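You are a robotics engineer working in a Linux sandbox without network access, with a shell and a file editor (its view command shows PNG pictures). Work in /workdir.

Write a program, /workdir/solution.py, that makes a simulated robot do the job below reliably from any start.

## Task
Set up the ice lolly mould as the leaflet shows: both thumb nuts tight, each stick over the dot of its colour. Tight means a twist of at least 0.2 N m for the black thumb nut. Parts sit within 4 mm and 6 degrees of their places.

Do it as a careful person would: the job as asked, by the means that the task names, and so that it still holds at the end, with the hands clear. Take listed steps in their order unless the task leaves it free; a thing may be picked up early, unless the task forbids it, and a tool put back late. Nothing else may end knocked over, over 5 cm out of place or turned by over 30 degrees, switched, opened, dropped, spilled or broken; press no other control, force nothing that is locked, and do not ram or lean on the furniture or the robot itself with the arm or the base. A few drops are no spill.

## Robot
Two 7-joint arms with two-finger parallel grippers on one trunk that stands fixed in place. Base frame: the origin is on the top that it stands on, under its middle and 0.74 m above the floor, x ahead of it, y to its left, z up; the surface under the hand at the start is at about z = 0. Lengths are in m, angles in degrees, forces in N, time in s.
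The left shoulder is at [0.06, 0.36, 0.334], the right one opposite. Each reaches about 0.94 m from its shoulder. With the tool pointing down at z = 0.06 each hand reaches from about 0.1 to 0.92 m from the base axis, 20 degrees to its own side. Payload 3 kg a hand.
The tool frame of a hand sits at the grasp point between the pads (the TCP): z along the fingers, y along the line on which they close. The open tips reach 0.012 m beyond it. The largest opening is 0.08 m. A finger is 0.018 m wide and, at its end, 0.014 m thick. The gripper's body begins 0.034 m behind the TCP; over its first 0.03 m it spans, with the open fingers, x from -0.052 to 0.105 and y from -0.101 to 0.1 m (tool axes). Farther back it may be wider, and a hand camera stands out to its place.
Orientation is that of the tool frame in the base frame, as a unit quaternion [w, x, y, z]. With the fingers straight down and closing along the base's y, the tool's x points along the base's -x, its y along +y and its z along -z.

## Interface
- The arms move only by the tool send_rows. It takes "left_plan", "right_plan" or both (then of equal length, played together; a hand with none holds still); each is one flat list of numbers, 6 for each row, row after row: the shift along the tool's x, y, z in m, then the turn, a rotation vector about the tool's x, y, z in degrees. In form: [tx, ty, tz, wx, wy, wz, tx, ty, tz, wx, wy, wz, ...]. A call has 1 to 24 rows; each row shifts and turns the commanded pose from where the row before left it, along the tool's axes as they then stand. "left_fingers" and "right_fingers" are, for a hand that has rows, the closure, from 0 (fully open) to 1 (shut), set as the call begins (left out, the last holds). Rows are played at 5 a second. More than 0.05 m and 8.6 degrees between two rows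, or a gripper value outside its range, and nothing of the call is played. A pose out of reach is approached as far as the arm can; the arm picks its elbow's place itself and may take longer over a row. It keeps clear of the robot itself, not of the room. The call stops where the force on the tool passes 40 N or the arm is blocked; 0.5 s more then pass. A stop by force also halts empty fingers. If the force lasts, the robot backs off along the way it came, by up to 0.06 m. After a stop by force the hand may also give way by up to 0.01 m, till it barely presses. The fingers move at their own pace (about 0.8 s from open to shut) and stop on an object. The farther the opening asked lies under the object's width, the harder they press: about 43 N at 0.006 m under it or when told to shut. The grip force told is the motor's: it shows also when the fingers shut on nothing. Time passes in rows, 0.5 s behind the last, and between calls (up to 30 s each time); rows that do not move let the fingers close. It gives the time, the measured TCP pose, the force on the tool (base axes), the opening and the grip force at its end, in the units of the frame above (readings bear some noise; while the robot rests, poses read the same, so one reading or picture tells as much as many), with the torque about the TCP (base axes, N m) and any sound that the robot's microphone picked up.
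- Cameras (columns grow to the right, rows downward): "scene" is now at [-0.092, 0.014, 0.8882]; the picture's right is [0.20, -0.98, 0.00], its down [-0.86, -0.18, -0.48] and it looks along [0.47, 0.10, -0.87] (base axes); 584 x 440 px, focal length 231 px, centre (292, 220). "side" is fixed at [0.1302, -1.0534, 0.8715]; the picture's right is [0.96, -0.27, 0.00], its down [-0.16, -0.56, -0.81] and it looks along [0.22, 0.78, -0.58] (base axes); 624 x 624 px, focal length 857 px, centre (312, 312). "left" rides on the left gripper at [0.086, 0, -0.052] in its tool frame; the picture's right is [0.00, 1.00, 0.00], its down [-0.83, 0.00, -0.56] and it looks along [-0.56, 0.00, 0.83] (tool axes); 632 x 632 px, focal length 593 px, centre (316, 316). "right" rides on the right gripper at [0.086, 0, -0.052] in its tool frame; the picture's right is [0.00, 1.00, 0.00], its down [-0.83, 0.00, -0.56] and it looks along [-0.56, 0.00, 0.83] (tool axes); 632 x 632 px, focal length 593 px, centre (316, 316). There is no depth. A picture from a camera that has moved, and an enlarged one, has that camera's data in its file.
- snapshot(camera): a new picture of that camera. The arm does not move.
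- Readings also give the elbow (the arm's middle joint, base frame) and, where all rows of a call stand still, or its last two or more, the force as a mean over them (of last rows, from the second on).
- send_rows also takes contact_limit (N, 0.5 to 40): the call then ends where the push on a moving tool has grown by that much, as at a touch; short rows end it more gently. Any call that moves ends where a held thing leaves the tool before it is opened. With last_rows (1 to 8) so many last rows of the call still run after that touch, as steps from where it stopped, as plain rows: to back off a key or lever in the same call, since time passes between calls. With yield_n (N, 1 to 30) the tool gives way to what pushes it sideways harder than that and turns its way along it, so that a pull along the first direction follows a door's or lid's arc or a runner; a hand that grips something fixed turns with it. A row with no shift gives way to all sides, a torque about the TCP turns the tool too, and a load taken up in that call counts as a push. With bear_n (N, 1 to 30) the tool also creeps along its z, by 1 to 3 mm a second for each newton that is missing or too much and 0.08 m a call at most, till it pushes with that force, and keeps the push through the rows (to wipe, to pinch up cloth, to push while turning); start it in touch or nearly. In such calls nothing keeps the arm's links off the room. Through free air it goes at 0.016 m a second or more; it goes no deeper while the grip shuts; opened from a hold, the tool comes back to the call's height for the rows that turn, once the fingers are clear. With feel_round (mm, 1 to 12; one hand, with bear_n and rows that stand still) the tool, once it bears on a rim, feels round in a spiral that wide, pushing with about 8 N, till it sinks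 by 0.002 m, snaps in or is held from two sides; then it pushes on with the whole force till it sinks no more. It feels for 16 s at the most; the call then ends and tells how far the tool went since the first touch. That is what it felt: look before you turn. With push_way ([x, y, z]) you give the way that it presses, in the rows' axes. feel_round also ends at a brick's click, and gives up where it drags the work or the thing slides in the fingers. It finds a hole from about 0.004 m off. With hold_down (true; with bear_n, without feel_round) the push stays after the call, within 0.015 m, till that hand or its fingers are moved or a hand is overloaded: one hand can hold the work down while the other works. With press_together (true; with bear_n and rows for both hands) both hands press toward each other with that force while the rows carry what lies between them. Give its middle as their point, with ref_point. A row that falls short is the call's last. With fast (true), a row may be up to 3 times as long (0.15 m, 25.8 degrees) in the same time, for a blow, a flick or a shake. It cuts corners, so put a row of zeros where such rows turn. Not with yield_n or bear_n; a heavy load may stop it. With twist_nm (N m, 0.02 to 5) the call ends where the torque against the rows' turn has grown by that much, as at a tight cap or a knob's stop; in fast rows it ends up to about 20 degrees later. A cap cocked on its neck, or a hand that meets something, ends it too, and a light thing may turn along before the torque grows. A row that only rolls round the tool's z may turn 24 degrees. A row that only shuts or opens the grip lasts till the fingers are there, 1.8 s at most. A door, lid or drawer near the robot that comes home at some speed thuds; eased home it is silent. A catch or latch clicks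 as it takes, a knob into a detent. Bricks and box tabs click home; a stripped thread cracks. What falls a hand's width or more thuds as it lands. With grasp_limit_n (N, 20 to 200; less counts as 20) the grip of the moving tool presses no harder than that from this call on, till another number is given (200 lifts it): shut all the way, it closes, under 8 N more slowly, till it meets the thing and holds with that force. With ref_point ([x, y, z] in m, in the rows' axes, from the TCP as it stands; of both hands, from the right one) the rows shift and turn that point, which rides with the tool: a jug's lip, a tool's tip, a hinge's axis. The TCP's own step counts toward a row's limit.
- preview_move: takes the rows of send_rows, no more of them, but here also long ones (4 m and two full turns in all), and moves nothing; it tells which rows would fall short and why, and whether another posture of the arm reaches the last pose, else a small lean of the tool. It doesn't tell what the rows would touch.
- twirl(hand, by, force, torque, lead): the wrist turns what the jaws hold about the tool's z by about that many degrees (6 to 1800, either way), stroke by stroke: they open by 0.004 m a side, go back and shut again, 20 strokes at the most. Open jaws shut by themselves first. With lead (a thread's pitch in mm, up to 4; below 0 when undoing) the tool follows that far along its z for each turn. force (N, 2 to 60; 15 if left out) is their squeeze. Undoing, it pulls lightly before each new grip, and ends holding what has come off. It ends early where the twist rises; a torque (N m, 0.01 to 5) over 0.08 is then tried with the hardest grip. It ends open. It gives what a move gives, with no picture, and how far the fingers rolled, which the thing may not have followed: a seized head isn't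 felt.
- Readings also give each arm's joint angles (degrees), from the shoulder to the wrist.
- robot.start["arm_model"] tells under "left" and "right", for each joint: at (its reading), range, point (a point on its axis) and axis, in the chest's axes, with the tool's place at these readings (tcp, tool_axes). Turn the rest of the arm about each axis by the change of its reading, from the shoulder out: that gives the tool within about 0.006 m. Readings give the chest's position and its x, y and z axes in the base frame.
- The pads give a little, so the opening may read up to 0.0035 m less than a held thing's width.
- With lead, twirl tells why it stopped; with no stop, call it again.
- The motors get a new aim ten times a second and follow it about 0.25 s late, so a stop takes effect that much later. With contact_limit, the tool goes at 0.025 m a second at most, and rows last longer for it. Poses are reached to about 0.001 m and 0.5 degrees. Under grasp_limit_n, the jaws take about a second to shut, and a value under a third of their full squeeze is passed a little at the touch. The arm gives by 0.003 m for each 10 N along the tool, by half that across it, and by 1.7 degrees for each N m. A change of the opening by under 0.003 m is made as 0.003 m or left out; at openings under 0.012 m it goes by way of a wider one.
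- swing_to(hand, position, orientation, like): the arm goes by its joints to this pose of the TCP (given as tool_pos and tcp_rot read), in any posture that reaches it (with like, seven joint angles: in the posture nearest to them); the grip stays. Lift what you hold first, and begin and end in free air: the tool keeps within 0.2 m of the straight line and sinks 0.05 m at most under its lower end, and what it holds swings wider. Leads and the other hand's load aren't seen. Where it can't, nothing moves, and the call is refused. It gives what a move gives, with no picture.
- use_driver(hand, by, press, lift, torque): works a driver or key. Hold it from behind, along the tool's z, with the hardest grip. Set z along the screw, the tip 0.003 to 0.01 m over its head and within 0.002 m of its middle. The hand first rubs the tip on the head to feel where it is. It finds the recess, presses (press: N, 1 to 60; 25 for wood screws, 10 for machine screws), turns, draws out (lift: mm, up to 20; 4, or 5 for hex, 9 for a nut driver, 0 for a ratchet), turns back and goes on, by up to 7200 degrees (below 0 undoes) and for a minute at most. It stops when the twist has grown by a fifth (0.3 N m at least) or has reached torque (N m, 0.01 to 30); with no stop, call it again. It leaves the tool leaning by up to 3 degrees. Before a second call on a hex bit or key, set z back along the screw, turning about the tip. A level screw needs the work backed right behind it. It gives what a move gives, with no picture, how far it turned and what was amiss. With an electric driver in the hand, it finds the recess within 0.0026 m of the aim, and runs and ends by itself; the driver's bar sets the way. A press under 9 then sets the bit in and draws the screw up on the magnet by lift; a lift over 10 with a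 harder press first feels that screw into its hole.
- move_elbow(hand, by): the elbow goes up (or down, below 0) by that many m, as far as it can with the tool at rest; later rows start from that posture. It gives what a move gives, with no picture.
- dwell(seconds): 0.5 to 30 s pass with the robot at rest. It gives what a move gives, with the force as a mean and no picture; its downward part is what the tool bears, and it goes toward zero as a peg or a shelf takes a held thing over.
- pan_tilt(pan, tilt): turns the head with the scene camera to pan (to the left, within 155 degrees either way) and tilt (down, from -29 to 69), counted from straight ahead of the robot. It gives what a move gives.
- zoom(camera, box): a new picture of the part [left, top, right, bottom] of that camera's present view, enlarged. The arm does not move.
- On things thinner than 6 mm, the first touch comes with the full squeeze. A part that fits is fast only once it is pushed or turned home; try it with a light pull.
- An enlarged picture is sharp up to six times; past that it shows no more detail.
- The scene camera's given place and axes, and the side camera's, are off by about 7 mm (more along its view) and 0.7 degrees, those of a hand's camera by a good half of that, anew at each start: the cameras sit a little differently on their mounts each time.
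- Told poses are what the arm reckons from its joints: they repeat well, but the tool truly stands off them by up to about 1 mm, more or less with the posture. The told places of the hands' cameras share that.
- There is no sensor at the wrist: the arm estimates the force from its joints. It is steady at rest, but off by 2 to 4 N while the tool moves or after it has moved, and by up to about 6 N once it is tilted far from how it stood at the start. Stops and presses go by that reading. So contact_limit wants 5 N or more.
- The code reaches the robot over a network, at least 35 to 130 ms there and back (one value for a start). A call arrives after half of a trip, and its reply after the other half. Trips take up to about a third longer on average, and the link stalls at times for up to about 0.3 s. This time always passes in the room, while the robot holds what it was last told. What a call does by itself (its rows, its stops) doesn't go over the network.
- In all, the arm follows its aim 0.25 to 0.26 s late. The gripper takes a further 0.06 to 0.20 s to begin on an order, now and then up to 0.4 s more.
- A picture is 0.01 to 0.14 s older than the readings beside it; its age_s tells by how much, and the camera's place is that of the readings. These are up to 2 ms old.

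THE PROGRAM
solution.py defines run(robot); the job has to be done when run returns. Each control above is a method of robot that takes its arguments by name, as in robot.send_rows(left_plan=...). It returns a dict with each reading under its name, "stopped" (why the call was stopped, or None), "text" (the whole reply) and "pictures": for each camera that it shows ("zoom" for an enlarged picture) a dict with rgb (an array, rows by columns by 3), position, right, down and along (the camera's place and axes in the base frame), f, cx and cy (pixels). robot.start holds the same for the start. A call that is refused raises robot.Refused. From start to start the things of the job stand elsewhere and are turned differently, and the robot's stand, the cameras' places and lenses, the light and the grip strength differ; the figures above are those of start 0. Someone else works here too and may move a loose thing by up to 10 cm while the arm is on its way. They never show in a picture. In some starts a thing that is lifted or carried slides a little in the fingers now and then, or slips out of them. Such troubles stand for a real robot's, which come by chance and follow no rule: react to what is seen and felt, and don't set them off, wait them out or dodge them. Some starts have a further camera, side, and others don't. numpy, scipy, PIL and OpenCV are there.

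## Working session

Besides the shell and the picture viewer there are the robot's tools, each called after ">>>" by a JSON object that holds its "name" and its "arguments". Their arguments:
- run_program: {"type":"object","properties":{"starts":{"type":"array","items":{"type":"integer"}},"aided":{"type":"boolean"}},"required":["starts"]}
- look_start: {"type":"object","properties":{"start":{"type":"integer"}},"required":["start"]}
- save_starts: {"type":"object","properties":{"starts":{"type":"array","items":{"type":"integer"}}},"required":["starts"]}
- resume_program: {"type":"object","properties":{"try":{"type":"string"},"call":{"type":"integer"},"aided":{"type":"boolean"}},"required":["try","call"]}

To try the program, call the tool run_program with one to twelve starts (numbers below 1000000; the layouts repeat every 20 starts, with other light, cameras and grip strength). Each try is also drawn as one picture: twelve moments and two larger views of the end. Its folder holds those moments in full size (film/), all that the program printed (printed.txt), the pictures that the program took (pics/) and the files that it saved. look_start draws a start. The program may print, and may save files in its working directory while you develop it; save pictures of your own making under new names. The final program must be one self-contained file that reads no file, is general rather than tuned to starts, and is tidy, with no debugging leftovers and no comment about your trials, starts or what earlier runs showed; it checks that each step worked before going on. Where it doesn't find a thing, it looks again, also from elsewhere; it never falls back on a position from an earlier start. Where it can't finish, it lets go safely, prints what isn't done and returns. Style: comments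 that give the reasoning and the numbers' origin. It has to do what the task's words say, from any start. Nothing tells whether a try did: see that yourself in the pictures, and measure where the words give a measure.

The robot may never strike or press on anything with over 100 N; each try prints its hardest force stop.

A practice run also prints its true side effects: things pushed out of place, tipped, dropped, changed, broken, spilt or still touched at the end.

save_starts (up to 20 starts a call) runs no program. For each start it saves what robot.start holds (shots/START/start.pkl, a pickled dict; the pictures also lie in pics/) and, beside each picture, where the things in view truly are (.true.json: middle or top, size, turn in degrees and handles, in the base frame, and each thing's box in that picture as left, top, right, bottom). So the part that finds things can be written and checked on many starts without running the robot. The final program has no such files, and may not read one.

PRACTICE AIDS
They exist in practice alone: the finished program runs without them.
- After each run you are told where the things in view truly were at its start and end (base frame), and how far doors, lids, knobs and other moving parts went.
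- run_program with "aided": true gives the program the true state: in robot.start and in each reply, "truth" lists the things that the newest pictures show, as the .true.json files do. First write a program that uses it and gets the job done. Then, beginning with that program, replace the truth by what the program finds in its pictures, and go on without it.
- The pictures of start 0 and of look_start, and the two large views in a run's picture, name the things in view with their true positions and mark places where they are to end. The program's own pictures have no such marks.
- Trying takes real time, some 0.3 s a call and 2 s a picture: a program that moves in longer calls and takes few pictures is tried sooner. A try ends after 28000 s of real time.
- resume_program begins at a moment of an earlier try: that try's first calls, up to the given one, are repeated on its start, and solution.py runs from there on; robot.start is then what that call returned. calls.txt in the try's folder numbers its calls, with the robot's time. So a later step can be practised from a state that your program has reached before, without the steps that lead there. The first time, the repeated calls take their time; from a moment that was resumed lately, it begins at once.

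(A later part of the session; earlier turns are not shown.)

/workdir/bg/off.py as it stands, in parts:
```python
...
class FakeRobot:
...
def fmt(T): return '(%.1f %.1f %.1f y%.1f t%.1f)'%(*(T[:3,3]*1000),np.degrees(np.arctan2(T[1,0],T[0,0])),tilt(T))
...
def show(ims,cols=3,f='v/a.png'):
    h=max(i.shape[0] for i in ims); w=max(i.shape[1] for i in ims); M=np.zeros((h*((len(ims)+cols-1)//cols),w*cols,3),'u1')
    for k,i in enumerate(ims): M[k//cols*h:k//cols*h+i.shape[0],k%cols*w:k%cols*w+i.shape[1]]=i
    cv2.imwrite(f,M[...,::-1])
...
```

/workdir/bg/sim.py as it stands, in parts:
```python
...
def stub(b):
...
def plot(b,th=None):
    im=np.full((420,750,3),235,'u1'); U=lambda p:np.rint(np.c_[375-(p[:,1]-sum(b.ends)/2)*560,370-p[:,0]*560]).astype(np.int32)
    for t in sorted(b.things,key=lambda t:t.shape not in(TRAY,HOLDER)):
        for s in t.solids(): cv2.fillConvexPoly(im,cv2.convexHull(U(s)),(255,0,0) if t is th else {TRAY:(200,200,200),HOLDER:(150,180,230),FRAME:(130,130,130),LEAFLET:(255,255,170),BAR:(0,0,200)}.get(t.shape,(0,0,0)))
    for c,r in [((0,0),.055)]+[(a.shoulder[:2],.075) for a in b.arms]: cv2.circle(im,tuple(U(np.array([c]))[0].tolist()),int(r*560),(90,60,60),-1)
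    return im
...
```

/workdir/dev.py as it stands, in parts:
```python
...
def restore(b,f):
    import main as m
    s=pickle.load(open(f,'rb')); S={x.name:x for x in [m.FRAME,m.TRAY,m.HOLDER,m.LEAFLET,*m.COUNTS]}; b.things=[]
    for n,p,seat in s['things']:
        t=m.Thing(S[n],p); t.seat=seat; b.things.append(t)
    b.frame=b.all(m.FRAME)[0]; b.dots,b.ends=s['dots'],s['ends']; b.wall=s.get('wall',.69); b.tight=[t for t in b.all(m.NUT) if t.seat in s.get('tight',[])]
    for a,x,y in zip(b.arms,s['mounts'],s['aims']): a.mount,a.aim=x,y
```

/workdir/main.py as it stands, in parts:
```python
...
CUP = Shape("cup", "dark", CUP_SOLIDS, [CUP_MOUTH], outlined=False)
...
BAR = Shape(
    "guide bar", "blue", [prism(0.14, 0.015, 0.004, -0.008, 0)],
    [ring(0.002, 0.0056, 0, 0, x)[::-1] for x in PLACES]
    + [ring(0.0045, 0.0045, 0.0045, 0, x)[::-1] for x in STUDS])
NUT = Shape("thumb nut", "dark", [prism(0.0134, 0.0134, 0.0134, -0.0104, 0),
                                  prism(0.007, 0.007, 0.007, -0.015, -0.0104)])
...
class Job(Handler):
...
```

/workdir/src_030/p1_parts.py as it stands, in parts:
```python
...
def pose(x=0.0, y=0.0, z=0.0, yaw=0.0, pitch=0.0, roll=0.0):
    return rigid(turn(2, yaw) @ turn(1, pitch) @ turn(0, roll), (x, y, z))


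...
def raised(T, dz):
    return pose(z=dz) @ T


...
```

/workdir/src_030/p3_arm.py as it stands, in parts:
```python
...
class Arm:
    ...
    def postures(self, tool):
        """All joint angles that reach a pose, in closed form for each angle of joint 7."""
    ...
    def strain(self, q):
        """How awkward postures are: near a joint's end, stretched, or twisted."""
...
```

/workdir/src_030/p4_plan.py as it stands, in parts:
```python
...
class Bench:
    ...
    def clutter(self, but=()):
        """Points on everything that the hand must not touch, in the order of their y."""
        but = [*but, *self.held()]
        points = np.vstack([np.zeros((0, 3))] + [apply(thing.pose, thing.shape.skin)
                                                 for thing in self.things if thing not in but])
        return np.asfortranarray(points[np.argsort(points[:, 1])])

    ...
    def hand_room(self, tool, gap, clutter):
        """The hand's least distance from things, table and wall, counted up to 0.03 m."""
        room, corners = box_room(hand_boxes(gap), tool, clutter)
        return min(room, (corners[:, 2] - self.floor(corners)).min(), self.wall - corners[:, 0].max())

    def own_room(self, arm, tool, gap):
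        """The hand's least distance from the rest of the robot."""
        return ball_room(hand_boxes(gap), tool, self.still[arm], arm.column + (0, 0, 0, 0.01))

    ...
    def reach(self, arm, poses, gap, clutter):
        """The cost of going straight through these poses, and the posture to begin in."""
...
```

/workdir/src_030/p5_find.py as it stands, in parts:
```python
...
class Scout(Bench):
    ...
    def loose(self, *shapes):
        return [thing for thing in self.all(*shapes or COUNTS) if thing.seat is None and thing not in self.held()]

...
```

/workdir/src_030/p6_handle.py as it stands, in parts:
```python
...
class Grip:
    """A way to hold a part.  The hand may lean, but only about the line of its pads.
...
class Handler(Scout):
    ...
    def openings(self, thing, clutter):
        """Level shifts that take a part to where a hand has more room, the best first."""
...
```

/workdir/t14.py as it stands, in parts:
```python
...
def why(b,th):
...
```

```bash
cd /workdir && export OMP_NUM_THREADS=1; cat t14.py | head -30; cat > t23.py <<'E'
from sim import *
import off,dev
def last(run,n=9999):
    run='runs/'+run; b=Job(off.FakeRobot(run)); dev.restore(b,[f for f in sorted(glob.glob(run+'/state*')) if int(f[-8:-4])<=n][-1]); b.rng=np.random.default_rng(0); b.out=[]; b.tried=[]; stub(b)
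    for a in b.arms: a.barred=[]
    return b
if __name__=='__main__':
    ims=[]
    for r,sh in (('109',NUT),('112',NUT),('115',BAR),('117',CUP)):
        b=last('030_start'+r); th=b.loose(sh)[0]; print(r,fmt(th.pose),len(b.openings(th,b.clutter(but=[th])))); ims.append(plot(b,th))
    off.show(ims,2)
E
python3 t23.py; grep -E "^(INSPECT|TROUBLE|PLAN|DETOUR|PUSH)|snapshot" runs/030_start115/log.txt | awk '/snapshot/{n=$1;next}{print n,$0}' | cut -c1-110 | sed -n '8,32p'
```

```text
# why is there no pickup?
from sim import *
import collections
def why(b,th):
    cl=b.clutter(but=[th]); C=collections.Counter(); E=np.zeros((0,3))
    for g in GRIPS[th.shape]:
        tool=th.pose@g.tool; gap=g.width+SPREAD; tag='rim ' if g.cost>=12 else ''
        if tool[2,2]>-.3 or b.hand_room(tool,gap,E)<.0004: continue
        if b.hand_room(tool,gap,cl)<.0004:
            C[tag+'hit '+','.join(sorted({t.shape.name.split()[-1]+'*'*(t.seat is not None) for t in b.things if t is not th and b.hand_room(tool,gap,b.clutter(but=[x for x in b.things if x is not t]))<.0004}))]+=1; continue
        for a in b.arms:
            P=[above(tool,.03),above(tool,.015),tool]
            r='plumbhit' if any(b.hand_room(t,gap,cl)<.0004 for t in P) else 'own' if min(b.own_room(a,t,gap) for t in P)<0 else 'ik' if not (a.strain(a.postures(tool))<10).any() else 'links' if b.reach(a,P,gap,cl)[1] is None else 'top' if not b.way(a,g,th,th.pose,SPREAD,cl) else 'OK'
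            C[tag+a.side[0]+':'+r]+=1
    return dict(C)
if __name__=='__main__':
  for a in sys.argv[1:]:
    b,th=make({'c':'cup','s':'stick','n':'nut','b':'bar'}[a[0]],int(a[1:]))
    for t,s in zip([t for t in b.loose(th.shape) if t is not th],b.seats(th.shape)): t.pose,t.seat=s.pose,s.index
    print(a,why(b,th))
109 (104.8 -277.5 15.0 y-122.1 t0.0) 103
112 (296.2 118.7 15.0 y27.9 t0.0) 66
115 (350.0 -455.0 35.0 y6.0 t90.0) 129
117 (480.8 268.5 23.2 y-73.5 t81.1) 34
#243 TROUBLE the guide bar slipped out of the fingers
#279 INSPECT guide bar [ 372. -479.   30.] 3 (345.1 -457.7 34.6 y6.0 t89.8) 0.93
#288 INSPECT pink stick [ 358. -485.   20.] 3 (355.2 -491.4 106.5 y71.0 t4.1) 0.89
#297 INSPECT yellow stick [ 466. -486.   20.] 3 (455.1 -475.0 105.8 y71.4 t7.2) 0.84
#297 DETOUR yellow stick left 5.1 4.5 -45 False (0.0 0.0 -26.0 y0.0 t0.0) (369.8 -445.4 106.7 y-108.5 t2.5) (5
#304 TROUBLE the yellow stick is not where it was
#334 INSPECT pink stick [ 441. -511.   20.] 3 (426.9 -527.6 106.6 y70.6 t2.7) 0.89
#343 INSPECT yellow stick [ 375. -411.   20.] 3 (363.9 -432.7 106.4 y-109.7 t7.1) 0.84
#343 DETOUR yellow stick left 4.9 4.5 -45 False (0.0 0.0 -26.0 y0.0 t0.0) (363.9 -432.7 106.4 y-109.7 t7.1) (5
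#378 INSPECT yellow stick [540. 130.  20.] 3 (538.8 180.4 2.5 y91.5 t94.7) 0.96
#378 PUSH guide bar left True False [48. 13.  0.] (344.7 -453.8 49.7 y-60.0 t155.0)
#399 INSPECT guide bar [ 393. -441.   35.] 3 (348.4 -456.6 34.9 y6.0 t90.0) 0.98
#399 PUSH guide bar left True False [39. 10.  0.] (348.0 -452.6 49.7 y-90.0 t155.0)
#399 TROUBLE the left arm has no clear way
#441 PUSH guide bar right True False [39. 10.  0.] (348.0 -452.6 49.7 y-90.0 t155.0)
#441 TROUBLE the right arm has no clear way
#491 INSPECT guide bar [ 348. -452.   34.] 3 (348.5 -456.4 35.1 y6.0 t90.0) 0.96
#491 PUSH guide bar left True False [39. 10.  0.] (348.1 -452.4 49.8 y-90.0 t135.0)
#513 INSPECT guide bar [ 387. -442.   35.] 3 (350.9 -455.6 35.0 y6.0 t89.9) 0.97
#513 PUSH guide bar left True False [116.  31.   0.] (350.5 -451.6 49.8 y-60.0 t135.0)
#513 TROUBLE the left arm fell short: stopped in row 10 (left hand): the arm was blocked (forearm on something
#551 PUSH guide bar right True False [60.  0.  0.] (350.5 -451.6 49.8 y-90.0 t135.0)
#566 INSPECT guide bar [ 410. -452.   35.] 3 (352.4 -455.7 34.9 y6.0 t89.8) 0.96
#566 DETOUR pink stick right 1.1 0.7 10 False (0.0 0.0 -20.0 y-90.0 t0.0) (355.2 -491.4 106.5 y71.0 t4.1) (420
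#586 PUSH guide bar right True False [-39.  10.   0.] (352.0 -451.7 49.7 y180.0 t155.0)
```

View /workdir/v/a.png

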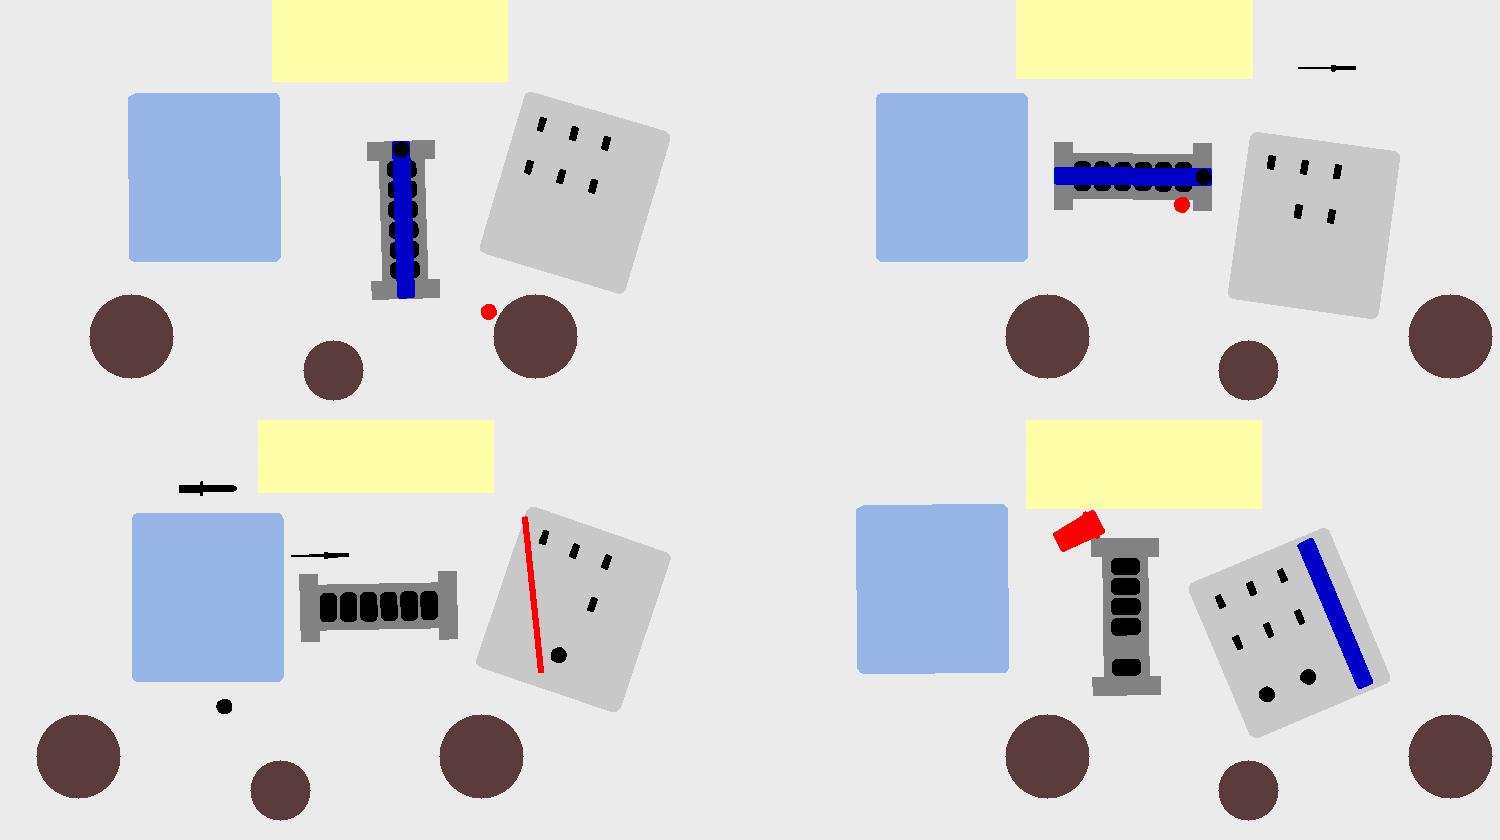

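```bash
cd /workdir && export OMP_NUM_THREADS=1; cat > t24.py <<'E'
from t23 import *
from t14 import why
import collections
def whypush(b,th):
    cl,ev=b.clutter(but=[th]),b.clutter(); C=collections.Counter()
    for lean,yaw in itertools.product((0,25,-25,45,-45,65),range(0,360,30)):
        st=pose(*th.centre)@Grip(pose(yaw=yaw),lean,0).tool; P=[raised(st,z) for z in (.12,.09,.05,0)]
        if b.hand_room(st,0,cl)<.001: C['hit']+=1; continue
        for a in b.arms:
            C[a.side[0]+':'+('hitabove' if any(b.hand_room(t,0,cl)<.0004 for t in P) else 'own' if b.own_room(a,st,0)<0 else 'ownabove' if min(b.own_room(a,t,0) for t in P)<0 else 'ik' if not (a.strain(a.postures(st))<10).any() else 'links' if b.reach(a,[st],0,cl)[1] is None else 'path' if b.reach(a,P,0,cl)[1] is None else 'OK')]+=1
    return dict(C)
if __name__=='__main__':
  for r,sh in (('109',NUT),('112',NUT),('117',CUP)):
    b=last('030_start'+r); th=b.loose(sh)[0]
    for p in PARKED: b.park0(p); print(r,why(b,th),whypush(b,th))
E
python3 t24.py; grep -B3 -A1 "forearm on" runs/030_start115/log.txt | cut -c1-170 | head -5; grep STOCK runs/030_start115/log.txt | head -1 | cut -c1-100
```

```text
109 {'hit frame': 51, 'l:own': 396, 'r:own': 396, 'hit bar*,frame': 27, 'hit bar*,cup*,frame': 47, 'hit cup*,frame': 4, 'hit frame,tray': 1, 'hit bar*': 2, 'hit tray': 1} {'l:own': 37, 'r:own': 37, 'hit': 35}
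109 {'hit frame': 51, 'l:own': 396, 'r:own': 396, 'hit bar*,frame': 27, 'hit bar*,cup*,frame': 47, 'hit cup*,frame': 4, 'hit frame,tray': 1, 'hit bar*': 2, 'hit tray': 1} {'l:own': 37, 'r:own': 37, 'hit': 35}
112 {'hit bar*,cup*,frame,nut*': 309, 'hit bar*,cup*,frame': 145, 'hit cup*,frame': 30, 'hit bar*,frame,nut*': 1, 'hit frame,nut*': 3, 'hit frame': 29, 'hit bar*,cup*,frame,nut*,stick': 5, 'hit cup*,frame,tray': 1, 'hit bar*,cup*,frame,stick': 3, 'hit bar*,frame': 1} {'hit': 72}
112 {'hit bar*,cup*,frame,nut*': 309, 'hit bar*,cup*,frame': 145, 'hit cup*,frame': 30, 'hit bar*,frame,nut*': 1, 'hit frame,nut*': 3, 'hit frame': 29, 'hit bar*,cup*,frame,nut*,stick': 5, 'hit cup*,frame,tray': 1, 'hit bar*,cup*,frame,stick': 3, 'hit bar*,frame': 1} {'hit': 72}
117 {'hit cup*,frame,leaflet': 14, 'hit frame,leaflet': 2, 'hit leaflet': 2, 'rim hit leaflet': 12, 'rim hit cup*': 2, 'rim hit cup*,frame': 12} {'hit': 72}
117 {'hit cup*,frame,leaflet': 14, 'hit frame,leaflet': 2, 'hit leaflet': 2, 'rim hit leaflet': 12, 'rim hit cup*': 2, 'rim hit cup*,frame': 12} {'hit': 72}
  #520 930.1 (1254) swing_to l  p[0.3507, -0.451, 0.17] F[-2.2, 0.7, 0.5] g0.0025/0.1 q[65, 57, 4, 71, -45, 11, -132]
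  #521 931.2 (1255) send_rows l  p[0.3511, -0.4512, 0.1004] F[-2.6, 0.9, 2.0] g0.0025/0.0 q[67, 65, 0, 65, -47, 7, -128]
  #522 936.1 (1259) send_rows l {'contact_limit': 5} p[0.3513, -0.4514, 0.0645] F[-2.0, -0.9, 2.4] g0.0025/0.1 q[68, 70, -1, 61, -47, 6, -127] !! stopped in row 22 (left 
  #523 938.5 (1266) send_rows l {'contact_limit': 12} p[0.3819, -0.4454, 0.0712] F[-3.4, -0.7, 0.5] g0.0025/0.0 q[63, 71, 3, 59, -47, 6, -133] !! the left forearm leant o
TROUBLE the left arm fell short: stopped in row 10 (left hand): the arm was blocked (forearm on something outside); the commanded pose is now the measured one
STOCK leaflet(532.0 -171.0 0.0 y0.0 t0.0) frame(324.8 -175.3 0.0 y90.1 t0.0) cup holder(344.9 129.7 
```

```bash
cd /workdir && wc -l src/*.py && cat build.sh && ls
```

```text
   260 src/p1_parts.py
   362 src/p2_vision.py
   252 src/p3_arm.py
   230 src/p4_plan.py
   540 src/p5_find.py
   440 src/p6_handle.py
   385 src/p7_job.py
  2469 total
#!/bin/bash
# main.py keeps the #DEV lines; final.py has none
cd /workdir; cat src/p*.py > main.py; python3 -m py_compile main.py; grep -v '#DEV' main.py > final.py; python3 -m py_compile final.py
__pycache__
a.txt
b.txt
bg
build.sh
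cal7_avg0.npy
cal7_cam0.npy
cal7_cam1.npy
cal7_mix0.npy
cal7_mix1.npy
cal7_tool0.npy
dev.py
devlib.py
e1.py
e2.py
ed.py
final.py
kin.py
lay.py
lg
ln
m2.py
main.py
meas.py
mont.py
off.py
offp.py
pics
pn
runs
shots
sim.py
sim_cup.txt
sim_nut.txt
sim_stick.txt
sn
sol_dev.py
sol_drop.py
sol_mess.py
sol_nut.py
sol_res.py
sol_stat.py
solution.py
src
src_019
src_023
src_026
src_028
src_029
src_030
start0
t1.py
t10.py
t11.py
t12.py
t13.py
t14.py
t15.py
t16.py
t17.py
t18.py
t19.py
t2.py
t20.py
t21.py
t22.py
t23.py
t24.py
t3.py
t4.py
t4k.py
t5.py
t6.py
t7.py
t8.py
t9.py
tr
tri.py
v
```

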